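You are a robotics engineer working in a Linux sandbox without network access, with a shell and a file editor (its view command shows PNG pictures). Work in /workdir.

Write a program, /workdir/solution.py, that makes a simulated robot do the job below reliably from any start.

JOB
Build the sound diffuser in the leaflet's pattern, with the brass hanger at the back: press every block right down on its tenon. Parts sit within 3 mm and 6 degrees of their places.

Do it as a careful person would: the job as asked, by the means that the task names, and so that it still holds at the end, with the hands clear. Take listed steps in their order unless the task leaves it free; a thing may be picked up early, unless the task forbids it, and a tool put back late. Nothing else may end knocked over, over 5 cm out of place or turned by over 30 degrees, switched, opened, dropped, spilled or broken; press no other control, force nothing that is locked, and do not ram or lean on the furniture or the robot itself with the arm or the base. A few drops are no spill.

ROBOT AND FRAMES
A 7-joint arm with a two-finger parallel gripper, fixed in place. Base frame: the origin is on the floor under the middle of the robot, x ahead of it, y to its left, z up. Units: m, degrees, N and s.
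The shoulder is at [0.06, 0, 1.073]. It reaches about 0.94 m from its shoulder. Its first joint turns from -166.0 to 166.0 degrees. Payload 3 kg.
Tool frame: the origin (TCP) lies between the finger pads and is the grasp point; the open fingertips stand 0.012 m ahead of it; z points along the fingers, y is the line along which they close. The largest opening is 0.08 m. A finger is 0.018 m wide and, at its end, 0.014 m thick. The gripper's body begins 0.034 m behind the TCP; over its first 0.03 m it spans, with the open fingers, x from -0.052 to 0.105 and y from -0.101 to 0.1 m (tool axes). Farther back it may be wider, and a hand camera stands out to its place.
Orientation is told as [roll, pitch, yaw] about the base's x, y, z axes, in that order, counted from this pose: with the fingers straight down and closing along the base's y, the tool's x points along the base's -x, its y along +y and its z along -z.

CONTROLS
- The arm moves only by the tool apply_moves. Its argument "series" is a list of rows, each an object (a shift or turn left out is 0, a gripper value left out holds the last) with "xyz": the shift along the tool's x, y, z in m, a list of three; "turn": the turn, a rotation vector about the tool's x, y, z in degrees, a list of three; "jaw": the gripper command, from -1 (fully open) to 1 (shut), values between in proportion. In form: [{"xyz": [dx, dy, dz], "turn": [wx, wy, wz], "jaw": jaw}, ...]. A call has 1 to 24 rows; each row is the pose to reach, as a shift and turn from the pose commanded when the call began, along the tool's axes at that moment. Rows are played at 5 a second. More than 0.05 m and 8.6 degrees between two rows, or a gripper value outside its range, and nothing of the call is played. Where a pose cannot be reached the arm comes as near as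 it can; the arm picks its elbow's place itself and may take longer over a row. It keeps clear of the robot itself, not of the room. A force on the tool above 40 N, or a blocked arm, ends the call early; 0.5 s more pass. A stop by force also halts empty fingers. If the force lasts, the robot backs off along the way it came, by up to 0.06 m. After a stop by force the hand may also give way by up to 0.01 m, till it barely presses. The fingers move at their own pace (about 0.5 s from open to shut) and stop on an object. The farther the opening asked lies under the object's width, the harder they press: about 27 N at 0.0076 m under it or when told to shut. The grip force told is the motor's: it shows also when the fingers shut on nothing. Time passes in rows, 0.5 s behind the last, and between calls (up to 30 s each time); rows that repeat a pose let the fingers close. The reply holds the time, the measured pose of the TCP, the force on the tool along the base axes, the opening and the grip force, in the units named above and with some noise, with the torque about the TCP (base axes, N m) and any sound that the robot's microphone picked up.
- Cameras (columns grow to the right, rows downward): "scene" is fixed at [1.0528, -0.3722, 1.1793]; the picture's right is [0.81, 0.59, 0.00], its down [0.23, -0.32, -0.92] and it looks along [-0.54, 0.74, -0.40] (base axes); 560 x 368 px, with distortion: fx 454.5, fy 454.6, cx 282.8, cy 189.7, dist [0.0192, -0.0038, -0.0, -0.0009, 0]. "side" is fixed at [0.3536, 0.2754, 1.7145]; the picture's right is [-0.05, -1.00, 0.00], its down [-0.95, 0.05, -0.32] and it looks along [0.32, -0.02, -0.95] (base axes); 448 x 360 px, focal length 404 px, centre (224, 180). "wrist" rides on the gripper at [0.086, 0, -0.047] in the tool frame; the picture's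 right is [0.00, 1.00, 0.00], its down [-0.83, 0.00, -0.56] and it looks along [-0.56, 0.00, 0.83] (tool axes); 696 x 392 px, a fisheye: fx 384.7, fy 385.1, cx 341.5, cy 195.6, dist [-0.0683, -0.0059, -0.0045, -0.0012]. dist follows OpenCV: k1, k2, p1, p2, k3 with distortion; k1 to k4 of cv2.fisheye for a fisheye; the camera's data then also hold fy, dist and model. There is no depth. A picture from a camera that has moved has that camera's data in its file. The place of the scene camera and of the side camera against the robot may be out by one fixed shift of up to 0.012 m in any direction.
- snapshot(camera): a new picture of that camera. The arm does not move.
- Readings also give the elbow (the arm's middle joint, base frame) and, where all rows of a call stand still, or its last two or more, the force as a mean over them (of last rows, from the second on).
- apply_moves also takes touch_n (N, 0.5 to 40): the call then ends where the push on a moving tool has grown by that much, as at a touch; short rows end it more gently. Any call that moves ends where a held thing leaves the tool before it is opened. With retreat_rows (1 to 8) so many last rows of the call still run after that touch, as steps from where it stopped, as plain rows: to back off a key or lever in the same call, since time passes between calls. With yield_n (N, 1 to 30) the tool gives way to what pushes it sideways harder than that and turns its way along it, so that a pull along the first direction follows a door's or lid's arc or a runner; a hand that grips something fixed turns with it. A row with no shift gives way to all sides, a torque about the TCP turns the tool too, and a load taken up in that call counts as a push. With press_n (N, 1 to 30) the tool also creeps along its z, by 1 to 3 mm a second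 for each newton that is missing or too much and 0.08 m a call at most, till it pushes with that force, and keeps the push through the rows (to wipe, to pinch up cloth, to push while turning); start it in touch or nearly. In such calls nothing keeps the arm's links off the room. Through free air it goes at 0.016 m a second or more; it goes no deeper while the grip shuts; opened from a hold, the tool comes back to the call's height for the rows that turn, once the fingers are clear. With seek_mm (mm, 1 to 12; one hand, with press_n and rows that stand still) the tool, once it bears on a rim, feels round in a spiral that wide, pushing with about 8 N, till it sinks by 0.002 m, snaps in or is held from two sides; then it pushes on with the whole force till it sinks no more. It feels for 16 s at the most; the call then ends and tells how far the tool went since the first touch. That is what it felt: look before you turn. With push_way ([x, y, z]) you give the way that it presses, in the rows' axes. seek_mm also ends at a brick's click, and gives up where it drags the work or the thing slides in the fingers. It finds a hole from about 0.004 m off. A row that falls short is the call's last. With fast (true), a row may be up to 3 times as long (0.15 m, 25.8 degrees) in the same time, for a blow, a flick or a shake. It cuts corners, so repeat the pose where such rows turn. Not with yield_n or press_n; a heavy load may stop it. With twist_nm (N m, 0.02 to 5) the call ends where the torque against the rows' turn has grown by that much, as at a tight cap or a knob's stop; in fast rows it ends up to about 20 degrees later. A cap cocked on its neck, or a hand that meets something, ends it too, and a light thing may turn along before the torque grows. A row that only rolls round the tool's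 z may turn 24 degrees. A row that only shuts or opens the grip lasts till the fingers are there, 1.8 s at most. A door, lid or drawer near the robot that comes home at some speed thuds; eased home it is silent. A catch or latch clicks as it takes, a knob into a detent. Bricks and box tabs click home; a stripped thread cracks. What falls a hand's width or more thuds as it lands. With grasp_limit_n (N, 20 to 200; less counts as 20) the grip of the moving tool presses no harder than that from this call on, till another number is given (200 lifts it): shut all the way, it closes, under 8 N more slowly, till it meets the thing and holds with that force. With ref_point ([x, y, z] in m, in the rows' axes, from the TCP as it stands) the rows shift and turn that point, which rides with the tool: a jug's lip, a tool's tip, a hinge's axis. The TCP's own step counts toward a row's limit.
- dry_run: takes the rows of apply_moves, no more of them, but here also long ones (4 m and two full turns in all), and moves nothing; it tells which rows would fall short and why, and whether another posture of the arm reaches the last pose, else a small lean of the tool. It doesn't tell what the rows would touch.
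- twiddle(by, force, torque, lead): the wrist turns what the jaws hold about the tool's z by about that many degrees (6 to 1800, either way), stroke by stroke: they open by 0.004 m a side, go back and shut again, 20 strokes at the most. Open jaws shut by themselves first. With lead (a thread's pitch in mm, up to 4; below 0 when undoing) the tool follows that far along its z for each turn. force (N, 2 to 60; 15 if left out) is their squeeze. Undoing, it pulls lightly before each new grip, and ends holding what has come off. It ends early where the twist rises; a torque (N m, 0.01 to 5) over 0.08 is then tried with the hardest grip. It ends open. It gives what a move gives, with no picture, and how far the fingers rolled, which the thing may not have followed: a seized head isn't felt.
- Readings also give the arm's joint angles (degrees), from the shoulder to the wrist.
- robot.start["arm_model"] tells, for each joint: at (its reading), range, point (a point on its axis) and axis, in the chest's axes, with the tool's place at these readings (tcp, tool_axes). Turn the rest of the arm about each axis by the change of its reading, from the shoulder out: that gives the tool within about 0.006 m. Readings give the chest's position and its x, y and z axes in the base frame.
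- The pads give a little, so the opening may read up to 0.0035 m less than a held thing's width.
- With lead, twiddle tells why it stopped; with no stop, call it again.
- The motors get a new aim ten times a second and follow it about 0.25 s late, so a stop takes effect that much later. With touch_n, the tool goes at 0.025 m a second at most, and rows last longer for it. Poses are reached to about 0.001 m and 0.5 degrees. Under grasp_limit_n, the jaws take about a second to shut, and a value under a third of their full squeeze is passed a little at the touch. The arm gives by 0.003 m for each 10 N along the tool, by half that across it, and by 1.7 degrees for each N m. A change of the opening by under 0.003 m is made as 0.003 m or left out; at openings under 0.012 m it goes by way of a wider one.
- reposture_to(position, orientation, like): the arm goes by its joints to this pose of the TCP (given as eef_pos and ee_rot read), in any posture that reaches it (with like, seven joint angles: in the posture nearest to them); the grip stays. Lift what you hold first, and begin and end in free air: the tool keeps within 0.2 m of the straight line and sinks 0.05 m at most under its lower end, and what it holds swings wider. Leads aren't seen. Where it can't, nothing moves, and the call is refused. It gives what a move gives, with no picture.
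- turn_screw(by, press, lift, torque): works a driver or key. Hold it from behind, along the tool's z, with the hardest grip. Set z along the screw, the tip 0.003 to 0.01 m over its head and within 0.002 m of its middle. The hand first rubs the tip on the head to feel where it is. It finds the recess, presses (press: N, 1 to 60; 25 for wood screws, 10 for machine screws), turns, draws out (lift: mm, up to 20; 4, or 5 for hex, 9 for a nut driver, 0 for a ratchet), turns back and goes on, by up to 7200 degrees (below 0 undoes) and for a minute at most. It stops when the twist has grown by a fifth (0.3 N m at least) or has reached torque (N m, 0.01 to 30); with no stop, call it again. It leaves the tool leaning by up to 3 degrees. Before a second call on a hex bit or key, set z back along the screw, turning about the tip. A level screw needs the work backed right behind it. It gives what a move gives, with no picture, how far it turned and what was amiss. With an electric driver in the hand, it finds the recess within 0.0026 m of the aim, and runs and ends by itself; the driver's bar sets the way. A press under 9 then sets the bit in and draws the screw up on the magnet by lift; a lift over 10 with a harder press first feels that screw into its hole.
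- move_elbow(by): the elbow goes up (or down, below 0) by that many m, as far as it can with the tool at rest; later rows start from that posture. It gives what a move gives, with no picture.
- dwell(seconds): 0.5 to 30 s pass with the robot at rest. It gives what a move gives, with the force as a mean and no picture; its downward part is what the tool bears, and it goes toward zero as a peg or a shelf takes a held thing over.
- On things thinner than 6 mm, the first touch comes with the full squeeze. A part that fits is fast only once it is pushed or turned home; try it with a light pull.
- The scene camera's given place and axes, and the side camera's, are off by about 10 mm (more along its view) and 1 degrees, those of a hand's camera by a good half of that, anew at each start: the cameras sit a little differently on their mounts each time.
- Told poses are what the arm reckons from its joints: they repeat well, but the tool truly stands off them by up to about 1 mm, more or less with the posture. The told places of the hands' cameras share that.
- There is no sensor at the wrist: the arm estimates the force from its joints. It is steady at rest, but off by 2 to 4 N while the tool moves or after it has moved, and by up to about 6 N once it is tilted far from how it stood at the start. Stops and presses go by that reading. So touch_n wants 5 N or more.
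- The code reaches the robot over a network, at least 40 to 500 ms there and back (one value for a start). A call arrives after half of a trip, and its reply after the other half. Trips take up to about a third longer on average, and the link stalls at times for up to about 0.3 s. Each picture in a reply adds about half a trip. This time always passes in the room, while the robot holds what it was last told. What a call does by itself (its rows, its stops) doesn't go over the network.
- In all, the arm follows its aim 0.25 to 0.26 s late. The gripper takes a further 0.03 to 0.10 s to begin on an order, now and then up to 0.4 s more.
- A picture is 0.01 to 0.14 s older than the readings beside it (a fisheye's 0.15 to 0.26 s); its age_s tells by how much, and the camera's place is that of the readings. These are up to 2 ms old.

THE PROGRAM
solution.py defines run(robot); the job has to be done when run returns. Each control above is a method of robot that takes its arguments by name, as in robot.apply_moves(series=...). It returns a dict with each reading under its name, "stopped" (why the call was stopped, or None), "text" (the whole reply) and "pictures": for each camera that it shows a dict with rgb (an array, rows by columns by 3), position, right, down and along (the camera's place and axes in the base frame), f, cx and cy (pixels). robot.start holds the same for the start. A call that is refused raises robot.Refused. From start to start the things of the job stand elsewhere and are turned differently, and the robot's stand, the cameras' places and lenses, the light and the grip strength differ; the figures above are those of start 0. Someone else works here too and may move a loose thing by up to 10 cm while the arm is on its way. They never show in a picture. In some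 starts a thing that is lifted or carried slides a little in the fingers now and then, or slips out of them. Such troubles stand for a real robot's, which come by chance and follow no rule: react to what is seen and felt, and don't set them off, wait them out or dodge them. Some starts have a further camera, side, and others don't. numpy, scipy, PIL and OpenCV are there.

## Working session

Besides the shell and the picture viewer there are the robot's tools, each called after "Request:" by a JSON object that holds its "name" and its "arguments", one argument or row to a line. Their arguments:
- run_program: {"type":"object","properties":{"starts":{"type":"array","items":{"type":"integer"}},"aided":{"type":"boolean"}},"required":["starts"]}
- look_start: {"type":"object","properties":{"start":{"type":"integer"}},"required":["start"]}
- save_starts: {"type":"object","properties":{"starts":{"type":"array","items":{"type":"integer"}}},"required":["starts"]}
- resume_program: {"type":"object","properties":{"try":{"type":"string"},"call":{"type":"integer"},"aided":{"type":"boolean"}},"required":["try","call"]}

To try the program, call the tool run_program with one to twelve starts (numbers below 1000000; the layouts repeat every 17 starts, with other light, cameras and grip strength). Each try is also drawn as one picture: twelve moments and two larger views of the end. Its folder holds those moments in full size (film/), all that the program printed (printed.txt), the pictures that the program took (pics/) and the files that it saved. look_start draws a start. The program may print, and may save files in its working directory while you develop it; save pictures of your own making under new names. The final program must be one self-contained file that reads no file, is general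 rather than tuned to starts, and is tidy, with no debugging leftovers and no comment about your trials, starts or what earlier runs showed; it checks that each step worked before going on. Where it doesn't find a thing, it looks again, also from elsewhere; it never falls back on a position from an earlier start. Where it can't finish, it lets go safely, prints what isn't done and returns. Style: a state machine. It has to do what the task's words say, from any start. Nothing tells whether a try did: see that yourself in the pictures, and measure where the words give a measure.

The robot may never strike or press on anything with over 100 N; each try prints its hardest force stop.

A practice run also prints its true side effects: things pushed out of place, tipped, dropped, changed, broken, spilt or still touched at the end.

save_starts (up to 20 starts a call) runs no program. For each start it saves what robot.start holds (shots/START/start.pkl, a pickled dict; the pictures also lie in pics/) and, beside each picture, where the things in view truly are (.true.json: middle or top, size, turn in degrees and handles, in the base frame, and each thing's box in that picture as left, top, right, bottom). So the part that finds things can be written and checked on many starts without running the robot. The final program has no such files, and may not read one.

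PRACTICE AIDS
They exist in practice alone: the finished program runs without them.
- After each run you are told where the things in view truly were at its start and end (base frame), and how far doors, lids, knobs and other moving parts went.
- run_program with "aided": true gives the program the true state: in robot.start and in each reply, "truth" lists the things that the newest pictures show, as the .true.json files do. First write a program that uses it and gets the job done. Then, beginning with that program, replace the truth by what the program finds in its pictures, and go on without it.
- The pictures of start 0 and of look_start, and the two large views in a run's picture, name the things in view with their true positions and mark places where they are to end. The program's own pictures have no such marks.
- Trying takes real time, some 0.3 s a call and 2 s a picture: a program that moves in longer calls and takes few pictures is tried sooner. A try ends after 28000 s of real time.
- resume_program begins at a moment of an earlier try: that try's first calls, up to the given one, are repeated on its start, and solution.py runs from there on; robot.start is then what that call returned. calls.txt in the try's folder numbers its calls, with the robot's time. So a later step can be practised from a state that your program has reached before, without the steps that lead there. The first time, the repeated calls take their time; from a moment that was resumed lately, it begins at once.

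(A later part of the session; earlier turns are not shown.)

```bash
cd /workdir; ls; wc -l p*.py dbg.py; cat rep.py
```

```text
__pycache__
bak1
build.sh
calib_exp.py
collect.py
dbg.py
dev.py
ed.py
exp.py
fa.py
lib0.py
p0.py
p1.py
p2.py
p3.py
p4.py
p5.py
p6.py
p7.py
pics
pp.py
rep.py
rp.py
runs
sheet.py
shots
solution.py
start0
t_awry.py
t_col.py
t_dbg.py
t_dbg2.py
t_end.py
t_find.py
t_lab.py
t_leaf.py
t_plan.py
t_prop.py
t_survey.py
v
x0.npy
  225 p0.py
  163 p1.py
  239 p2.py
  125 p3.py
  259 p4.py
  119 p5.py
  339 p6.py
  389 p7.py
    4 pp.py
   86 dbg.py
 1948 total
import sys,glob,re
# rep.py RUN [ctx]: setbacks with context, and insert/press statistics
ctx=int(sys.argv[2]) if len(sys.argv)>2 else 4
for d in sorted(glob.glob(f'/workdir/runs/{sys.argv[1]}*')):
    L=open(d+'/log.txt').read().split('\n'); print('==',d.split('/')[-1], re.search(r'cam .*',' '.join(l for l in L if l.startswith('SURVEY'))+' cam -').group(0)[:50])
    print('  '+' '.join((lambda m:m[1][:2].lower()+':'+m[2][0]+('_' if m[2][-1]=='_' else '')+(m[3] if abs(int(m[3]))>4 else '') if m[1]!='MOUNT' else m[2][0].upper()+(m[3] if abs(int(m[3]))>4 else ''))(m) if m else '!' for l in L for m in [re.search(r'(MOUNT|PARK|PREPARE) (\w+) .* p(-?\d+)',l)] if m or 'SETBACK' in l))
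    ins=[l for l in L if "'touch_n': 12" in l]; print('  ins stops',sum('stopped' in l for l in ins),'of',len(ins),'seeks',sum('seek_mm' in l for l in L),'2nd press',sum("'touch_n': 30" in l for l in L),'snaps',sum('snap' in l for l in L),'heard',[l.split('heard')[-1] for l in L if 'heard' in l and 'snap' not in l])
    last=-9
    for i,l in enumerate(L):
        if ctx and ('SETBACK' in l or 'Traceback' in l or 'force on the tool' in l):
            for k in range(max(i-ctx,last+1),i+2): print('   ',k,L[k].strip()[:170])
            last=i+1
```

```bash
cd /workdir; python3 rep.py 014 3 2>&1 | head -220
```

```text
== 014_start0 cam [-1.1 0.9 0.1] [0.5 -0.0 0.5] cast [0.26 -0.42
  pa:o B pa:o pa:t-12 B pa:t pr:b-25 B pr:b-25 B T T pa:o T ! T12 pa:o T C C C C O O O O
  ins stops 5 of 16 seeks 5 2nd press 1 snaps 16 heard []
    127 SET_DOWN>PLAN #272 10s q[9 85 -7 54]
    128 PLAN>APPROACH #272 1s q[9 85 -7 54] MOUNT teal [-166 78 10] h47 p0 cost0.5
    129 APPROACH>GRASP #275 4s q[14 80 -11 57]
    130 SETBACK 1 at line grasp1736
    131 GRASP>SEARCH #280 7s q[12 78 -12 49]
== 014_start11 cam [1.8 -0.4 10.5] [-0.2 0.1 0.2] cast [0.28 -0.4
  B B-12 pa:t B pa:o B T T12 pr:t_51 T pr:t_10 pr:t_-35 T C C C C O O O pr:o_45 O
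  ins stops 1 of 16 seeks 1 2nd press 0 snaps 16 heard []
== 014_start12 cam [-2.6 1.9 2.8] [-0.1 0.6 -0.3] cast [0.32 -0.5
  B B-11 pa:t B pa:o B T pr:t_45 T pr:t_53 T pa:o pa:c pr:t_24 pr:t_-35 T C C C C O O O pr:o_ pr:o_44 O
  ins stops 2 of 16 seeks 2 2nd press 0 snaps 16 heard []
    179 base d[-0.4 -0.1] yaw0.01 sup0.87
    180 call 379 apply_moves {'touch_n': 12} z0.8224 F [-1.7 0.4 5.7] w0.0447
    181 INSERT>PRESS #380 20s q[-12 128 11 29]
    182 call 384 apply_moves {'touch_n': 22} z0.8586 F [-1.3 -0.9 2.3] w0.0000 stopped in row 17: the force on the tool passed its limit at 40 N (the readings are from after the 
    183 PRESS>PLAN #385 9s q[-14 128 7 36]
    225 base d[-0.4 0.2] yaw-0.03 sup0.83
    226 call 464 apply_moves {'touch_n': 12} z0.8467 F [-0.4 0.6 4.6] w0.0449
    227 INSERT>PRESS #465 18s q[-12 136 8 28]
    228 call 469 apply_moves {'touch_n': 22} z0.8835 F [0.0 0.0 0.5] w0.0000 stopped in row 18: the force on the tool passed its limit at 40 N (the readings are from after the st
    229 PRESS>PLAN #470 8s q[-13 136 4 34]
== 014_start13 cam [-2.9 0.6 3.4] [-0.0 -0.8 -0.1] cast [0.21 -0.
  B B-12 B pa:t-12 pa:o-11 B12 T pa:c ! T pr:t_-24 T pa:c ! pa:o pr:t_ pr:t_-34 ! pr:t_-24 T C C C C11 O O O11 pr:o_44 O
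  ins stops 0 of 16 seeks 0 2nd press 1 snaps 16 heard [': thud']
    80 GRASP>CARRY #189 7s q[18 133 -16 26]
    81 hand [-0.7 0.4 31.1] d[-0.3 0.4 0.2] rot[-0.4 0.5 -0.2] ev0.68
    82 call 192 apply_moves {} z0.9252 F [-0.7 -0.9 -1.4] w0.0000 stopped in row 20: the held thing left the tool; the commanded pose is now the measured one heard: thud
    83 SETBACK 1 at line carry1758
    84 CARRY>SEARCH #192 9s q[-4 112 3 46]
    114 call 266 apply_moves {'touch_n': 22} z0.8333 F [-0.9 -0.3 2.0] w0.0000 stopped in row 20: touch heard: snap
    115 PRESS>PLAN #267 9s q[2 121 -1 39]
    116 PLAN>APPROACH #267 1s q[2 121 -1 39] PARK cream [-167 -0 23] h135 p0 cost0.5
    117 SETBACK 2 at line approach1718
    118 APPROACH>SEARCH #272 8s q[12 126 -6 38]
    138 PLAN>APPROACH #319 0s q[-1 93 -1 49] PREPARE teal_ [470 61 -4] h135 p-34 cost1.2
    139 APPROACH>GRASP #322 4s q[10 46 16 96]
    140 GRASP>CARRY #326 7s q[10 49 15 85]
    141 SETBACK 3 at line carry1746
    142 CARRY>SEARCH #327 1s q[8 52 17 87]
== 014_start15 cam [2.5 -0.0 -9.2] [-0.2 -0.1 -0.3] cast [0.27 -0
  B B-11 pa:t B pa:o B T T12 pa:o T-12 pa:c pr:t_-25 T C C C C12 O O O O
  ins stops 1 of 16 seeks 1 2nd press 1 snaps 16 heard []
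== 014_start16 cam [1.5 3.5 -5.3] [0.0 -0.1 0.3] cast [0.25 -0.43
  B ! pa:t pa:b B B B-11 pa:o B T T12 ! T pa:o T-11 pa:o pr:t_54 T C C C ! C C O O O O
  ins stops 1 of 16 seeks 1 2nd press 0 snaps 16 heard [': thud']
    7 hand [0.4 0.5 1.6] d[0.1 0.0 0.0] rot[0.0 0.2 0.0] ev0.66
    8 base d[0.5 0.2] yaw-0.04 sup0.97
    9 call 46 apply_moves {'touch_n': 8.0} z0.8161 F [0.2 0.3 -0.8] w0.0000 stopped in row 1: the held thing left the tool; the commanded pose is now the measured one
    10 SETBACK 1 at line insert1794
    11 INSERT>SEARCH #46 5s q[0 105 -0 39]
    97 GRASP>CARRY #224 7s q[-11 95 2 52]
    98 hand [-4.2 0.4 17.7] d[-0.4 0.4 -0.3] rot[0.1 -0.2 -0.0] ev0.74
    99 call 227 apply_moves {} z0.8818 F [-1.5 0.7 -1.8] w0.0000 stopped in row 8: the held thing left the tool; the commanded pose is now the measured one
    100 SETBACK 2 at line carry1758
    101 CARRY>SEARCH #227 7s q[-10 120 -0 52]
    184 GRASP>CARRY #398 7s q[8 121 -8 30]
    185 hand [0.0 0.3 14.4] d[-0.1 0.3 -0.6] rot[0.7 0.3 -0.1] ev0.79
    186 call 401 apply_moves {} z0.9399 F [-0.9 -0.9 0.1] w0.0000 stopped in row 5: the held thing left the tool; the commanded pose is now the measured one heard: thud
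    187 SETBACK 3 at line carry1758
    188 CARRY>SEARCH #401 5s q[11 121 -3 45]
== 014_start5 cam [1.2 0.6 -8.2] [0.4 0.1 -0.0] cast [0.29 -0.44
  B-12 pa:o B pa:o B-12 pa:t_ B-12 pa:o ! T8 pr:t_-24 T ! T pr:t_-25 pr:t_-25 T pa:o pr:t_ pr:t_-34 T C C ! C C pr:c_6 pr:c_35 C O O O O
  ins stops 3 of 16 seeks 3 2nd press 0 snaps 16 heard []
    81 GRASP>CARRY #184 5s q[8 96 -7 44]
    82 hand [-0.0 0.2 26.4] d[0.4 0.2 -1.3] rot[0.5 -0.2 -0.0] ev0.81
    83 call 187 apply_moves {} z0.8670 F [0.2 -0.9 0.2] w0.0000 stopped in row 22: the held thing left the tool; the commanded pose is now the measured one
    84 SETBACK 1 at line carry1758
    85 CARRY>SEARCH #187 10s q[-2 91 2 50]
    107 APPROACH>GRASP #242 4s q[9 72 -8 60]
    108 GRASP>CARRY #246 6s q[8 70 -9 50]
    109 call 247 apply_moves {} z0.8116 F [-0.4 -0.5 0.5] w0.0000 stopped in row 2: the held thing left the tool; the commanded pose is now the measured one
    110 SETBACK 2 at line carry1746
    111 CARRY>SEARCH #247 1s q[8 71 -9 53]
    200 GRASP>CARRY #441 7s q[13 119 -14 31]
    201 hand [0.1 0.4 14.2] d[-0.4 0.4 -1.3] rot[-0.1 0.1 0.0] ev0.75
    202 call 444 apply_moves {} z0.9418 F [-1.6 0.1 -0.5] w0.0000 stopped in row 5: the held thing left the tool; the commanded pose is now the measured one
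    203 SETBACK 3 at line carry1758
    204 CARRY>SEARCH #444 5s q[18 117 -7 47]
== 014_start8 cam [-2.7 4.3 -6.6] [0.2 0.5 -0.4] cast [0.40 -0.5
  B B-11 pa:t25 B pa:o B T T pr:t_12 pr:t_44 T-12 pr:t_ pr:t_-35 T C ! C C C11 C12 O O O pr:o_44 O
  ins stops 5 of 16 seeks 4 2nd press 1 snaps 16 heard [': thud']
    151 GRASP>CARRY #338 7s q[-12 136 10 25]
    152 hand [0.8 0.4 30.1] d[0.4 0.4 -1.2] rot[0.1 0.3 -0.1] ev0.71
    153 call 341 apply_moves {} z0.9363 F [-0.5 -1.5 -0.2] w0.0000 stopped in row 6: the held thing left the tool; the commanded pose is now the measured one heard: thud
    154 SETBACK 1 at line carry1758
    155 CARRY>SEARCH #341 6s q[-19 140 0 40]
    163 base d[-0.0 -0.0] yaw-0.02 sup0.90
    164 call 372 apply_moves {'touch_n': 12} z0.8224 F [-1.4 -2.7 4.1] w0.0449
    165 INSERT>PRESS #373 18s q[-20 140 16 24]
    166 call 377 apply_moves {'touch_n': 22} z0.8585 F [0.0 -1.2 1.4] w0.0000 stopped in row 17: the force on the tool passed its limit at 40 N (the readings are from after the s
    167 PRESS>PLAN #378 8s q[-24 141 6 32]
    231 base d[-0.4 0.3] yaw-0.07 sup0.87
    232 call 500 apply_moves {'touch_n': 12} z0.8481 F [-1.5 -3.6 6.1] w0.0449
    233 INSERT>PRESS #501 19s q[4 133 -2 29]
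    234 call 505 apply_moves {'touch_n': 22} z0.8836 F [0.2 -1.1 -0.8] w0.0000 stopped in row 18: the force on the tool passed its limit at 40 N (the readings are from after the 
    235 PRESS>PLAN #506 7s q[5 133 -2 35]
```

```bash
cd /workdir; cat p0.py p1.py
```

```text
"""Builds the sound diffuser shown on the leaflet, using the hand camera alone.

The program finds the base, calibrates the camera on it, reads the pattern and surveys the blocks.
It then mounts them in the leaflet's order, short to tall. Blocks that are in the hand's way are
parked, and lying ones are stood up first. Units are metres, newtons and, for angles, degrees.
"""
import functools
import itertools
from dataclasses import dataclass, field, replace
from enum import Enum, auto

import cv2
import numpy as np
from scipy.ndimage import gaussian_filter
from scipy.optimize import least_squares, minimize
from scipy.spatial.transform import Rotation

# The kit. The colours stand in the order of the leaflet's steps.
HEIGHTS = {"black": 0.030, "teal": 0.055, "cream": 0.080, "orange": 0.105}
BLOCK_WIDTH, BEVEL = 0.045, 0.0003
MORTISE_WIDTH = 0.018
BASE_WIDTH, BASE_THICKNESS = 0.204, 0.018
GRID, PITCH = 4, 0.048
TENON_WIDTH, TENON_HEIGHT = 0.016, 0.014
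MAT_THICKNESS = 0.008
WORK_AREA = ((-0.52, 0.54), (-0.25, 0.28))  # to the right of and behind the base's middle
BENCH_HEIGHTS = np.arange(0.70, 0.84, 0.02)

# Redness, blueness and lightness against the base's wood, and their spreads. All bare wood is "cream".
TINTS = {"black": ((-0.19, 0.27, -1.30), (0.09, 0.11, 0.50)),
         "teal": ((-0.82, 0.31, -0.70), (0.13, 0.07, 0.60)),
         "cream": ((-0.07, 0.06, 0.00), (0.06, 0.10, 0.52)),
         "orange": ((0.28, -0.52, -0.50), (0.08, 0.24, 0.60)),
         "mat": ((-0.51, 0.19, -0.55), (0.04, 0.04, 0.35)),
         "paper": ((-0.22, 0.36, 0.30), (0.04, 0.06, 0.25))}

# The hand, in the tool frame.
MAX_OPENING = 0.08
RELEASE_OPENING = BLOCK_WIDTH + 0.006
FINGERTIP = 0.012
CAMERA_PLACE = np.array([0.0858, 0.0, -0.0473])
CAMERA_SLANT = 34.2
CAMERA_HOUSING = np.array([(0.093, 0.0, -0.0675), (0.0135, 0.015, 0.0125)])  # its middle and half sizes
FINGER_PARTS = [((-0.0095, 0.000, -0.012), (0.0095, 0.0145, FINGERTIP)),
                ((-0.0105, 0.004, -0.022), (0.0105, 0.0210, -0.010)),
                ((-0.0105, 0.008, -0.036), (0.0105, 0.0270, -0.020))]
HAND_PARTS = [((-0.025, -0.101, -0.047), (0.025, 0.101, -0.034)),
              ((-0.034, -0.104, -0.105), (0.034, 0.104, -0.047)),
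              ((-0.053, -0.017, -0.090), (-0.028, 0.017, -0.043)),
              ((0.030, -0.007, -0.105), (0.085, 0.007, -0.065)),
              ((-0.046, -0.104, -0.145), (0.046, 0.104, -0.100)),
              ((-0.050, -0.050, -0.260), (0.050, 0.050, -0.145))]
FINGERS_DOWN = np.diag([-1.0, 1.0, -1.0])
UP = np.array([0.0, 0.0, 1.0])


# ---------------------------------------------------------------------------------------------
# Geometry
# ---------------------------------------------------------------------------------------------

def unit(vector):
    return vector / np.linalg.norm(vector, axis=-1, keepdims=True)


def turn(rotation_vector):
    """The matrix of a rotation vector given in degrees."""
    return cv2.Rodrigues(np.radians(np.asarray(rotation_vector, float)))[0]


def turn_between(axes_from, axes_to):
    """The rotation vector, in degrees about the base axes, that takes one frame to another."""
    return Rotation.from_matrix(axes_to @ axes_from.T).as_rotvec(degrees=True)


def swing(direction_from, direction_to):
    """The shortest rotation vector that takes one unit vector to another."""
    axis = np.cross(direction_from, direction_to)
    sine = np.linalg.norm(axis)
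    return axis * np.degrees(np.arctan2(sine, direction_from @ direction_to)) / max(sine, 1e-12)


def heading_of(vector):
    return np.degrees(np.arctan2(vector[1], vector[0]))


def towards(heading):
    return np.array([np.cos(np.radians(heading)), np.sin(np.radians(heading)), 0.0])


def wrap(angle, period=360.0):
    return (angle + period / 2) % period - period / 2


def lattice(*ranges):
    """All combinations of the given coordinates, one to a row."""
    return np.stack(np.meshgrid(*ranges, indexing="ij"), -1).reshape(-1, len(ranges))


@dataclass(eq=False)
class Pose:
    """A frame: its origin, and its axes as the columns of a matrix."""
    origin: np.ndarray
    axes: np.ndarray

    def to_world(self, points):
        return np.asarray(points) @ self.axes.T + self.origin

    def to_local(self, points):
        return (np.asarray(points) - self.origin) @ self.axes

    def __matmul__(self, other):
        return Pose(self.to_world(other.origin), self.axes @ other.axes)

    def inverse(self):
        return Pose(-self.origin @ self.axes, self.axes.T)

    def moved(self, shift=(0, 0, 0), rotation=(0, 0, 0)):
        """Shifted, and turned about its own origin, both in base axes."""
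        return replace(self, origin=self.origin + shift, axes=turn(rotation) @ self.axes)

    def raised(self, height):
        return self.moved(UP * height)


@dataclass(eq=False)
class Box(Pose):
    half: np.ndarray

    def placed(self, pose):
        return replace(self, origin=pose.origin, axes=pose.axes)

    def carried_by(self, frame):
        """This box, given in a frame, in the world."""
        return self.placed(frame @ self)

    def grown(self, margin):
        return replace(self, half=self.half + margin)

    def corners(self):
        return self.to_world(lattice((-1, 1), (-1, 1), (-1, 1)) * self.half)

    def rise(self):
        """Half of its extent along the vertical."""
        return np.abs(self.axes[2]) @ self.half

    def contains(self, points, margin=0.0):
        return (np.abs(self.to_local(points)) <= self.half + margin).all(-1)


def gaps(boxes, others, sweep=(0, 0, 0)):
    """At least how far each box, swept along a vector, stays from each other one; below 0 they overlap."""
    def stacked(group):
        return (np.array([box.origin for box in group]), np.array([box.axes.T for box in group]),
                np.array([box.half for box in group]))

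    (origin_a, axes_a, half_a), (origin_b, axes_b, half_b) = stacked(boxes), stacked(others)
    half_sweep = np.asarray(sweep) / 2
    offsets = origin_a[:, None] + half_sweep - origin_b
    span_a, span_b = (half_a[:, None] @ np.abs(axes_a)), (half_b[:, None] @ np.abs(axes_b))[:, 0]
    result = (np.abs(offsets) - span_a - span_b - np.abs(half_sweep)).max(-1)
    a, b = np.nonzero(result < 0.03)
    crossed = np.cross(axes_a[a, :, None], axes_b[b, None]).reshape(-1, 9, 3)
    ways = unit(np.concatenate([axes_a[a], axes_b[b], crossed + 1e-9], 1))
    apart = np.abs(ways @ offsets[a, b, :, None])
    apart -= np.abs(ways @ axes_a[a].swapaxes(1, 2)) @ half_a[a, :, None]
    apart -= np.abs(ways @ axes_b[b].swapaxes(1, 2)) @ half_b[b, :, None]
    result[a, b] = np.maximum(result[a, b], (apart[..., 0] - np.abs(ways @ half_sweep)).max(-1))
    return result


def box_between(low, high, frame=None):
    """The box with these opposite corners in a frame."""
    low, high = np.array(low, float), np.array(high, float)
    box = Box((low + high) / 2, np.eye(3), np.abs(high - low) / 2)
    return box if frame is None else box.carried_by(frame)


@dataclass(eq=False)
class Block(Box):
    """Its z axis runs from the mortise to the top, once ends_known says that this was seen."""
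    colour: str
    ends_known: bool = False
    setbacks: int = 0

    @classmethod
    def of(cls, colour, origin, axes):
        half = np.array([BLOCK_WIDTH, BLOCK_WIDTH, HEIGHTS[colour]]) / 2
        return cls(np.array(origin, float), axes, half, colour)

    def move_to(self, pose):
        self.origin, self.axes = pose.origin, Rotation.from_matrix(pose.axes).as_matrix()

    def upright(self):
        return self.axes[2, 2] > 0.7

    def lean(self):
        """The rotation vector that would lay its lowest face level."""
        k = np.argmax(np.abs(self.axes[2]))
        return swing(self.axes[:, k] * np.sign(self.axes[2, k]), UP)


def tool_axes(heading, pitch=0.0):
    """The tool's axes with the camera facing along heading; pitch leans the hand that way."""
    return turn(UP * heading) @ turn([0, pitch, 0]) @ FINGERS_DOWN


def way_up(tool):
    """The direction nearest to straight up in which the fingers slide off a block."""
    return unit(UP - tool.axes[2, 1] * tool.axes[:, 1])


def finger_boxes(tool, opening):
    """Both fingers, each as its pad and its slanted root."""
    return [box_between(*((np.array(part) + [0, opening / 2, 0]) * [1, side, 1]), tool)
            for side in (-1, 1) for part in FINGER_PARTS]


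def body_boxes(tool):
    """The hand behind the fingers, with some room to spare."""
    housing = Box(CAMERA_HOUSING[0], turn([0, -CAMERA_SLANT, 0]), CAMERA_HOUSING[1])
    return [box.carried_by(tool).grown(0.003) for box in [housing] + [box_between(*part) for part in HAND_PARTS]]


def hand_boxes(tool, opening):
    return finger_boxes(tool, opening) + body_boxes(tool)

# ---------------------------------------------------------------------------------------------
# The arm
# ---------------------------------------------------------------------------------------------

class Chain:
    """The arm's kinematics, to tell beforehand what it reaches and where its wrist will be."""
    LEAST_ELBOW_BEND, LEAST_WRIST_BEND = 36.0, 2.0
    RESERVE = np.array([4, 4, 4, 6, 4, 10, 4])  # kept at the places of work, for the ways there

    def __init__(self, start):
        model = start["arm_model"]
        chest = Pose(np.array(start["chest position"]), np.array(start["chest axes"]).T)
        self.zero = np.array(model["at"])
        self.points = chest.to_world(model["point"])
        self.axes = unit(np.array(model["axis"]) @ chest.axes.T)
        self.tool = chest @ Pose(np.array(model["tcp"]), np.array(model["tool_axes"]).T)
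        self.shoulder = self.points[1]
        self.roll_middle = np.mean(model["range"][6])
        self.low, self.high = (np.array(model["range"]) + [2, -2]).T
        self.low[3], self.low[5] = self.LEAST_ELBOW_BEND, self.LEAST_WRIST_BEND

    def forward(self, joints):
        """The tool's pose, and a point on and the direction of each joint's axis."""
        link = Pose(np.zeros(3), np.eye(3))
        points, axes = [], []
        for point, axis, angle in zip(self.points, self.axes, joints - self.zero):
            points.append(link.to_world(point))
            axes.append(link.axes @ axis)
            rotation = turn(axis * angle)
            link = link @ Pose(point - rotation @ point, rotation)
        return link @ self.tool, np.array(points), np.array(axes)

    def solve(self, pose, joints, at_ease=False):
        """The joints nearest to the given ones that reach pose, or None. At ease, the elbow is up."""
        reserve = self.RESERVE * at_ease
        for _ in range(25):
            tool, points, axes = self.forward(joints)
            error = np.r_[pose.origin - tool.origin, 0.3 * cv2.Rodrigues(pose.axes @ tool.axes.T)[0][:, 0]]
            jacobian = np.vstack([np.cross(axes, tool.origin - points).T, 0.3 * axes.T])
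            if at_ease:
                error = np.r_[error, -0.1 * np.radians(joints[2])]
                jacobian = np.vstack([jacobian, 0.1 * np.eye(7)[2]])
            if np.abs(error).max() < 3e-4:
                return joints if ((joints > self.low + reserve) & (joints < self.high - reserve)).all() else None
            damped = jacobian @ jacobian.T + 2e-4 * np.eye(len(error))
            step = np.degrees(jacobian.T @ np.linalg.solve(damped, error))
            joints = joints + step * min(1.0, 25.0 / np.abs(step).max())
        return None

    def posture(self, pose):
        """The elbow-up joints for a pose, or None where it is out of easy reach."""
        bearing = self.bearing(pose.origin)
        return self.solve(pose, np.array([bearing, 25, 0, 105, 0, 55, bearing - self.split(pose)[0]]), True)

    def can_follow(self, poses, joints):
        """Whether the tool can go through the poses. The first few may lie at a limit that it is leaving."""
        leaving = True
        for count, pose in enumerate(poses):
            solved = self.solve(pose, joints)
            if solved is not None:
                joints, leaving = solved, False
            elif not leaving or count > 5:
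                return False
        return not leaving

    def forearm(self, joints):
        """A box round the forearm and the wrist."""
        _, points, axes = self.forward(joints)
        along = axes[4] * np.sign(axes[4] @ (points[5] - points[3]))
        frame = Pose(points[5], np.array([along, axes[5], np.cross(along, axes[5])]).T)
        return box_between((-0.3, -0.1, -0.06), (0.06, 0.1, 0.06), frame)

    def bearing(self, point):
        return heading_of(point - self.shoulder)

    def distance(self, points):
        return np.linalg.norm((points - self.shoulder)[..., :2], axis=-1)

    def split(self, pose):
        """The tool's heading, unwrapped as the last joint must turn, and its lean off the vertical."""
        lean = swing(-UP, pose.axes[:, 2])
        middle = self.bearing(pose.origin) - self.roll_middle
        heading = middle + wrap(heading_of(-(turn(-lean) @ pose.axes)[:, 0]) - middle)
        return heading, turn(-UP * heading) @ lean

    def between(self, start, end, step=0.04, step_angle=7.5):
        """Evenly spaced poses on the straight way from start to end, without start itself."""
        (heading0, lean0), (heading1, lean1) = self.split(start), self.split(end)
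        angle = np.hypot(heading1 - heading0, np.linalg.norm(lean1 - lean0))
        count = int(np.ceil(max(np.linalg.norm(end.origin - start.origin) / step, angle / step_angle, 1)))
        return [Pose(start.origin + t * (end.origin - start.origin),
                     turn(UP * (heading0 + t * (heading1 - heading0))) @ turn(lean0 + t * (lean1 - lean0))
                     @ FINGERS_DOWN)
                for t in np.arange(1, count + 1) / count]

    def through(self, waypoints, step=0.04):
        """The poses from the first waypoint on through the others, with a pause at each."""
        poses = []
        for start, end in zip(waypoints, waypoints[1:]):
            if np.abs(start.origin - end.origin).max() > 1e-5 or np.abs(start.axes - end.axes).max() > 1e-4:
                poses += self.between(start, end, step) + [end]
        return poses or [waypoints[-1]]


class Arm:
    """Sends moves, and keeps track of the commanded pose and the newest readings."""
    MAX_ROWS = 24
    DRIFT_GAIN = 0.25  # how far each reading draws the reckoned pose towards it

    def __init__(self, robot):
        self.robot = robot
        self.chain = Chain(robot.start)
        self.snaps = 0
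        self._note(robot.start)
        self.aim = self.pose

    def _note(self, reply):
        rotation = Rotation.from_euler("xyz", reply["ee_rot"], degrees=True).as_matrix()
        self.pose = Pose(np.array(reply["eef_pos"]), rotation @ FINGERS_DOWN)
        self.joints = np.array(reply["joint angles"])
        self.force = np.array(reply["force"])
        self.opening = reply["gripper_width"]
        self.stopped = reply["stopped"]
        self.snaps += any(line.startswith("heard") and "snap" in line for line in reply["text"].split("\n"))

    def miss(self, pose):
        """How far the tool stands off a pose, as a distance and an angle."""
        return (np.linalg.norm(pose.origin - self.pose.origin),
                np.linalg.norm(turn_between(self.pose.axes, pose.axes)))

    def play(self, poses, opening=None, **options):
        """Goes through the poses, one to a row. Tells whether it got through without a stop."""
        for first in range(0, len(poses), self.MAX_ROWS):
            part = poses[first:first + self.MAX_ROWS]
            rows = [{"xyz": self.aim.to_local(pose.origin).tolist(),
                     "turn": (turn_between(self.aim.axes, pose.axes) @ self.aim.axes).tolist()} for pose in part]
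            if opening is not None:
                rows = [dict(row, jaw=float(np.clip(1 - 2 * opening / MAX_OPENING, -1, 1))) for row in rows]
            self._note(self.robot.apply_moves(series=rows, **options))
            goal = Pose(part[-1].origin, part[-1].axes)
            distance, angle = self.miss(goal)
            if self.stopped or distance > 0.007 or angle > 3.5:
                self.aim = self.pose
                return False
            self.aim = goal.moved(self.DRIFT_GAIN * (self.pose.origin - goal.origin),
                                  self.DRIFT_GAIN * turn_between(goal.axes, self.pose.axes))
        return True

    def go(self, *waypoints, opening=None, step=0.04, **options):
        """Goes straight from waypoint to waypoint, coming to rest at each."""
        return self.play(self.chain.through((self.aim,) + waypoints, step), opening, **options)

    def set_jaws(self, opening):
        self.play([self.aim], opening)

    def raise_elbow(self):
        if abs(self.joints[2]) > 15:
            self._note(self.robot.move_elbow(by=0.3))

    def picture(self):
        return self.robot.snapshot(camera="wrist")["pictures"]["wrist"]
```

```bash
cd /workdir; cat p2.py p3.py
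```

```text
# ---------------------------------------------------------------------------------------------
# Pictures, and fitting boxes to them
# ---------------------------------------------------------------------------------------------

@dataclass
class Camera:
    """What is learnt about the hand camera: its true place in its told frame, and its colour cast."""
    mount: Pose = field(default_factory=lambda: Pose(np.zeros(3), np.eye(3)))
    cast: np.ndarray = field(default_factory=lambda: np.zeros(3))


class View:
    """One picture of the hand camera."""
    WIDEST_RAY = np.radians(57)

    def __init__(self, picture, camera, tool, opening):
        self.camera = camera
        self.image = cv2.GaussianBlur(picture["rgb"].astype(np.float32), (0, 0), 0.7)
        self.size = np.array(self.image.shape[1::-1])
        self.told = Pose(tool.to_world(CAMERA_PLACE), np.array([picture["right"], picture["down"], picture["along"]]).T)
        self.focal = np.array([picture["f"], picture["fy"]])
        self.centre = np.array([picture["cx"], picture["cy"]])
        self.distortion = np.r_[picture["dist"][::-1], 1.0]
        self.tool = tool
        self.hand = finger_boxes(tool, opening)

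    @property
    def eye(self):
        return self.told @ self.camera.mount

    def project(self, points):
        local = self.eye.to_local(points)
        radius = np.hypot(local[..., 0], local[..., 1]) + 1e-12
        angle = np.minimum(np.arctan2(radius, local[..., 2]), 1.3)
        scale = angle * np.polyval(self.distortion, angle ** 2) / radius
        return local[..., :2] * scale[..., None] * self.focal + self.centre

    def rays(self, pixels):
        """The unit directions in which these pixels look."""
        flat = (pixels - self.centre) / self.focal
        radius = np.linalg.norm(flat, axis=-1, keepdims=True) + 1e-12
        angles = np.linspace(0, 1.3, 400)
        angle = np.interp(radius, angles * np.polyval(self.distortion, angles ** 2), angles)
        return np.concatenate([flat / radius * np.sin(angle), np.cos(angle)], -1) @ self.eye.axes.T

    def all_rays(self):
        """The rays of all pixels, in the picture's shape."""
        return self.rays(np.dstack(np.meshgrid(*map(np.arange, self.size))))

    def depths(self, rays, boxes=(), margin=0.0):
        """How far each ray gets till it meets a finger or one of the boxes; 0 outside the lens's field."""
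        eye, flat = self.eye, rays.reshape(-1, 3)
        depths = np.where(flat @ eye.axes[:, 2] > np.cos(self.WIDEST_RAY), 9.0, 0.0)
        hiding = [(box, 0.002) for box in self.hand] + [(box, margin) for box in boxes]
        places = np.array([box.origin for box, _ in hiding]) - eye.origin
        axes = np.array([box.axes for box, _ in hiding])
        halves = np.array([box.half + grown for box, grown in hiding])
        near_miss = (places ** 2).sum(1) - (flat @ places.T) ** 2 < (halves ** 2).sum(1)
        ray, box = np.nonzero(near_miss & (depths[:, None] > 0))
        middle = np.einsum("bi,bij->bj", places, axes)[box]
        local = np.einsum("bi,bij->bj", flat[ray], axes[box]) + 1e-12
        low, high = (middle - halves[box]) / local, (middle + halves[box]) / local
        near, far = np.minimum(low, high).max(-1), np.maximum(low, high).min(-1)
        met = (near < far) & (near > 0)
        np.minimum.at(depths, ray[met], near[met])
        return depths.reshape(rays.shape[:-1])

    def sees(self, points, boxes=(), margin=0.0):
        """Which points lie in the picture and are hidden neither by the fingers nor by the boxes."""
        pixels, rays = self.project(points), points - self.eye.origin
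        seen = ((pixels > 3) & (pixels < self.size - 4)).all(-1)
        seen[seen] = self.depths(unit(rays[seen]), boxes, margin) > 0.985 * np.linalg.norm(rays[seen], axis=-1)
        return seen

    def sample(self, pixels, image=None):
        """The picture's values at pixels of any shape."""
        image = self.image if image is None else image
        flat = pixels.reshape(-1, 2).astype(np.float32)
        padded = np.pad(flat, ((0, 512 - len(flat) % 512), (0, 0))).reshape(-1, 512, 2)
        values = cv2.remap(image, padded, None, cv2.INTER_LINEAR, borderMode=cv2.BORDER_REPLICATE)
        return values.reshape((-1,) + image.shape[2:])[:len(flat)].reshape(pixels.shape[:-1] + image.shape[2:])

    def tints(self, points):
        """The colours at these points, against that of the base once it is known."""
        return tint(self.sample(self.project(points))) - self.camera.cast


def tint(rgb):
    """Colours as redness, blueness and lightness, all on a log scale."""
    logs = np.log(rgb + 4.0)
    return np.stack([logs[..., 0] - logs[..., 1], logs[..., 2] - logs[..., 1], logs.mean(-1)], -1)


def looks_like(tints, name):
    """Which of the tints are nearer to this material's than to any other's."""
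    middles, spreads = np.array(list(TINTS.values()), np.float32).transpose(1, 0, 2)
    distances = (((tints[..., None, :] - middles) / spreads) ** 2).sum(-1)
    index = list(TINTS).index(name)
    return ((distances + 2 * np.log(spreads).sum(-1)).argmin(-1) == index) & (distances[..., index] < 25)


class Edges:
    """Points on a model's edges in one view, each with the picture's contrast along a line across it."""
    STEP = 0.5

    def __init__(self, view, points, directions, reach):
        self.view, self.points = view, points
        self.pixels = view.project(points)
        along = unit(view.project(points + 1e-4 * directions) - self.pixels)
        self.normals = along[:, ::-1] * [-1, 1]
        count = int(np.ceil(reach / self.STEP))
        self.offsets = np.arange(-count, count + 1) * self.STEP
        across = np.arange(-count - 2, count + 3) * self.STEP
        lines = self.pixels[:, None] + self.normals[:, None] * across[:, None]
        profile = view.sample(lines[:, :, None] + along[:, None, None] * np.array([-2.0, 0, 2.0])[:, None]).mean(2)
        jump = profile[:, 4:] - profile[:, :-4]
        grey = jump.mean(-1, keepdims=True)
        self.slope = np.sqrt(grey[..., 0] ** 2 + 3 * ((jump - grey) ** 2).sum(-1))
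        self.contrast = self.slope / ((profile[:, 4:] + profile[:, :-4]).mean(-1) / 2 + 25)

    def motion(self, pivot):
        """How each point moves across its edge, in pixels, per metre and degree of the model's motion."""
        nudged = self.view.project(self.points[:, None] + 1e-5 * np.eye(3)) - self.pixels[:, None]
        shift = (nudged * self.normals[:, None]).sum(-1) / 1e-5
        return np.hstack([shift, np.radians(np.cross(self.points - pivot, shift))])

    def nearest(self, spread):
        """For each point the offset of the likeliest edge nearby, and that edge's contrast."""
        middle = self.slope[:, 1:-1]
        peaks = (middle >= self.slope[:, :-2]) & (middle > self.slope[:, 2:])
        merit = peaks * np.sqrt(self.contrast[:, 1:-1]) * np.exp(-0.5 * (self.offsets[1:-1] / spread) ** 2)
        rows, best = np.arange(len(merit)), merit.argmax(1) + 1
        before, at, after = (self.slope[rows, best + k] for k in (-1, 0, 1))
        between = np.clip(0.5 * (before - after) / np.minimum(before - 2 * at + after, -1e-6), -0.5, 0.5)
        return self.offsets[best] + between * self.STEP, self.contrast[rows, best] * (merit.max(1) > 0)


def clarity(contrast):
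    """How surely a contrast is an edge, from 0 to 1."""
    return contrast ** 2 / (contrast ** 2 + 0.07 ** 2)


def box_edges(box, view, count, bevel=0.0):
    """Points on the box's edges that face the view, their directions, and which are on its outline."""
    eye = box.to_local(view.eye.origin)
    spots = (np.arange(count) + 0.5) / count * 1.8 - 0.9
    points, directions, outline = [], [], []
    for a, b, c in ((0, 1, 2), (1, 2, 0), (2, 0, 1)):
        for side_b, side_c in itertools.product((-1, 1), repeat=2):
            facing = np.array([side_b * eye[b] - box.half[b], side_c * eye[c] - box.half[c]]) / np.linalg.norm(eye)
            if facing.max() > 0 and not 0 < facing.min() < 0.1:
                edge = np.empty((count, 3))
                edge[:, a] = spots * box.half[a]
                edge[:, b], edge[:, c] = side_b * (box.half[b] - bevel), side_c * (box.half[c] - bevel)
                points.append(edge)
                directions += [box.axes[:, a]] * count
                outline += [facing.min() <= 0] * count
    return box.to_world(np.vstack(points)), np.array(directions), np.array(outline)


def fit(model, edges_of, views, freedom, search=True):
    """Moves a model onto the pictures' edges.

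    edges_of(model, view) gives the visible edge points, their directions and their weights.
    freedom is a matrix whose columns are the shifts and turns by which the model may be off.
    """
    def measure(reach):
        found = [(view,) + edges_of(model, view) for view in views]
        found = [(Edges(view, points, directions, reach), weights)
                 for view, points, directions, weights in found if len(points)]
        if not found:
            return None
        return ([edges for edges, _ in found], np.concatenate([weights for _, weights in found]),
                np.vstack([edges.motion(model.origin) for edges, _ in found]) @ freedom)

    def shifted(amounts):
        change = freedom @ amounts
        return model.moved(change[:3], change[3:])

    total = np.zeros(freedom.shape[1])
    measured = measure(2.0) if search else None
    if measured:
        edges, weights, motion = measure(min(40.0, 3 + np.percentile(np.abs(measured[2]).sum(1), 80)))
        total = best_alignment(np.vstack([clarity(e.contrast) for e in edges]) * weights[:, None], motion)
        model = shifted(total)
    for spread in (2.0, 1.2, 0.8):
        measured = measure(2 * spread + 1)
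        if not measured:
            break
        edges, weights, motion = measured
        offsets, contrast = np.hstack([e.nearest(spread) for e in edges])
        step = np.zeros_like(total)
        for _ in range(4):
            trust = weights * clarity(contrast) / (1 + ((offsets - motion @ step) / (0.6 * spread)) ** 2)
            weighted = motion.T * trust
            step = np.linalg.solve(weighted @ motion + 4 * np.eye(len(total)), weighted @ offsets - total)
        total, model = total + step, shifted(step)
    return model


def best_alignment(merit, motion):
    """The motion, each part between -1 and 1, that brings the most points onto edges."""
    generator = np.random.default_rng(0)
    rows, middle = np.arange(len(merit)), merit.shape[1] // 2
    leaders = np.zeros((1, motion.shape[1]))
    for span, blur, keep in ((1.0, 0.12, 8), (0.3, 0.06, 4), (0.12, 0.03, 1)):
        soft = cv2.GaussianBlur(merit.astype(np.float32), (0, 1), max(1.0, blur * middle))
        soft[:, [0, -1]] = 0
        tries = np.repeat(leaders, 1200 // len(leaders), 0)
        tries = np.vstack([leaders, tries + generator.uniform(-span, span, tries.shape)])
        columns = np.clip(np.rint(tries @ motion.T / Edges.STEP).astype(int) + middle, 0, 2 * middle)
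        leaders = tries[np.argsort(-soft[rows, columns].sum(1))[:keep]]
    return leaders[0]


def support(model, edges_of, views):
    """The share of a model's visible edge points that lie on an edge, and how many are visible."""
    met = total = 0.0
    for view in views:
        points, directions, weights = edges_of(model, view)
        if len(points):
            offsets, contrast = Edges(view, points, directions, 3.0).nearest(1.5)
            met += weights @ (clarity(contrast) * np.exp(-(offsets / 1.7) ** 4))
            total += weights.sum()
    return met / max(total, 1e-6), total


def freedom_of(x=0.0, y=0.0, z=0.0, roll=0.0, pitch=0.0, yaw=0.0, axes=np.eye(3), lever=np.zeros(3)):
    """The freedom matrix for shifts along and turns about some axes; lever runs from the pivot to the model."""
    amounts = np.array([x, y, z, roll, pitch, yaw])
    matrix = np.kron(np.eye(2), axes)
    matrix[:3, 3:] = np.radians(np.cross(axes.T, lever).T)
    return (matrix * amounts)[:, amounts > 0]


def plan_points(frame, us, vs, height=0.0):
    """A level grid of points in a frame, with rows along v and columns along u."""
    return frame.to_world(np.stack(np.broadcast_arrays(us[None], vs[:, None], height), -1))

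# ---------------------------------------------------------------------------------------------
# The base. Its frame lies in the middle of its top: u to the right, v towards the hanger.
# ---------------------------------------------------------------------------------------------

def base_box(base):
    return box_between((-BASE_WIDTH / 2, -BASE_WIDTH / 2, -BASE_THICKNESS), (BASE_WIDTH / 2, BASE_WIDTH / 2, 0), base)


def cell_pose(base, cell):
    """The foot of a tenon. Rows count from the hanger, columns from the left."""
    row, column = np.array(cell) - (GRID - 1) / 2
    return base @ Pose(np.array([column * PITCH, -row * PITCH, 0.0]), np.eye(3))


def rim_edges(base, view, boxes=()):
    """The base's top edges where they stand clear against the mat, or its own side."""
    eye = base.to_local(view.eye.origin)
    spots = np.linspace(-0.96, 0.96, 25) * BASE_WIDTH / 2
    points, directions, weights = [], [], []
    for heading in (0, 90, 180, 270):
        out, along = towards(heading), towards(heading + 90)
        facing = (eye @ out - BASE_WIDTH / 2) / eye[2]
        if not 0 < facing < 0.2:
            points.append(out * BASE_WIDTH / 2 + spots[:, None] * along - UP * 2 * BEVEL)
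            directions += [base.axes @ along] * len(spots)
            weights += [1.0 if facing <= 0 else 0.25] * len(spots)
    points = base.to_world(np.vstack(points))
    seen = view.sees(points, boxes, 0.002)
    return points[seen], np.array(directions)[seen], np.array(weights)[seen]


def bare_edges(base, view):
    """The edges of the empty base: its rim, and the far top edges of its tenons."""
    middles = lattice(*[(np.arange(GRID) - (GRID - 1) / 2) * PITCH] * 2, [TENON_HEIGHT])
    spots = np.array([[-0.25], [0], [0.25]]) * TENON_WIDTH
    found = [rim_edges(base, view)]
    for heading in (0, 90, 180, 270):
        out, along = towards(heading), towards(heading + 90)
        far = middles[(base.to_local(view.eye.origin) - middles) @ out < 0]
        points = base.to_world(far[:, None] + out * (TENON_WIDTH / 2 - 2 * BEVEL) + spots * along).reshape(-1, 3)
        points = points[view.sees(points)]
        found.append((points, np.tile(base.axes @ along, (len(points), 1)), np.full(len(points), 0.5)))
    return tuple(np.concatenate(part) for part in zip(*found))


def align_base(base, view):
    """The empty base as one view shows it, given roughly where it is; None if the view doesn't bear it out."""
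    ray = unit(view.eye.origin - base.origin)
    fits = [fit(base.moved(ray * nearer), bare_edges, [view], freedom_of(0.010, 0.010, 0.012, yaw=4))
            for nearer in (0, -0.022, 0.022)]
    shares, counts = np.array([support(fitted, bare_edges, [view]) for fitted in fits]).T
    best = np.argmax(shares * counts / (counts + 10))
    return fits[best] if shares[best] > 0.55 and counts[best] > 30 else None


def spot_base(view):
    """Looks for a wooden square on green with a brass tab at one side. Gives its frame or None."""
    cell = 0.004
    span = np.arange(-0.5, 0.5, cell)
    offsets = np.arange(-34, 35) * cell
    eye = view.eye
    wood_redness = np.percentile(tint(view.image)[..., 0] - view.camera.cast[0], 65)
    best_score, best = 0.0, None
    for height in BENCH_HEIGHTS:
        aim = eye.origin + eye.axes[:, 2] * (height - eye.origin[2]) / eye.axes[2, 2]
        points = plan_points(Pose(aim, np.eye(3)), span, span)
        seen, redness = view.sees(points), view.tints(points)[..., 0] - wood_redness
        wood, green = np.float32(seen & (redness > -0.16)), np.float32(seen & (redness < -0.24))
        for heading in range(0, 90, 5):
            c, s = towards(heading)[:2]
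            ring = np.maximum(np.abs(c * offsets + s * offsets[:, None]), np.abs(c * offsets[:, None] - s * offsets))
            ring -= BASE_WIDTH / 2
            inside, outside = np.float32(ring < 0) * (1 + 4 * (ring > -0.012)), np.float32((ring > 0.002) & (ring < 0.018))
            score = cv2.filter2D(wood, -1, inside / inside.sum()) * cv2.filter2D(green, -1, outside / outside.sum())
            if score.max() > best_score:
                best_score = score.max()
                best = Pose(points.reshape(-1, 3)[score.argmax()], turn(UP * heading))
    base = best_score > 0.4 and align_base(best, view)
    if not base:
        return None
    sides = [base.moved(rotation=UP * heading) for heading in (0, 90, 180, 270)]
    tab = lattice((-0.014, -0.009, 0.009, 0.014), BASE_WIDTH / 2 + np.array([0.010, 0.014, 0.018]), [-0.014])
    yellowness = [-np.percentile(view.tints(side.to_world(tab))[:, 1], 30) for side in sides]
    order = np.argsort(yellowness)
    return sides[order[-1]] if yellowness[order[-1]] - yellowness[order[-2]] > 0.2 else None


def calibrate(camera, base, views):
    """Finds the camera's true place on the hand, and its colour cast, together with the base's pose.

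    Gives the base, or None where the views don't agree on it.
    """
    def unpack(x):
        camera.mount = Pose(x[:3] / 1000, turn(x[3:6]))
        return base.moved(x[6:9] / 1000, UP * x[9])

    x = np.zeros(10)
    settled = [align_base(unpack(x), view) for view in views]
    for spread in (1.5, 1.5, 1.0):
        matches = []
        for view, seen_as in zip(views, settled):
            share, count = support(seen_as, rim_edges, [view]) if seen_as else (0, 0)
            if share > 0.5 and count > 20:
                points, directions, weights = rim_edges(seen_as, view)
                edges = Edges(view, points, directions, 4.0)
                offsets, contrast = edges.nearest(spread)
                matches.append((view, seen_as.to_local(points), edges.pixels + edges.normals * offsets[:, None],
                                edges.normals * np.sqrt(weights * clarity(contrast))[:, None]))
        if len(matches) < 3:
            return None

        def misses(x):
            frame = unpack(x)
            found = [((view.project(frame.to_world(points)) - pixels) * normals).sum(1)
                     for view, points, pixels, normals in matches]
            return np.concatenate(found + [x[:3] / 10, x[3:6]])

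        result = least_squares(misses, x, loss="soft_l1", f_scale=0.4)
        x = result.x
        settled = [unpack(x)] * len(views)
    board = settled[0].to_world(lattice(*[np.linspace(-0.44, 0.44, 15) * BASE_WIDTH] * 2, [0]))
    camera.cast = camera.cast + np.median(np.vstack([view.tints(board)[view.sees(board)] for view in views]), 0)
    return settled[0] if np.percentile(np.abs(result.fun), 70) < 0.6 else None
```

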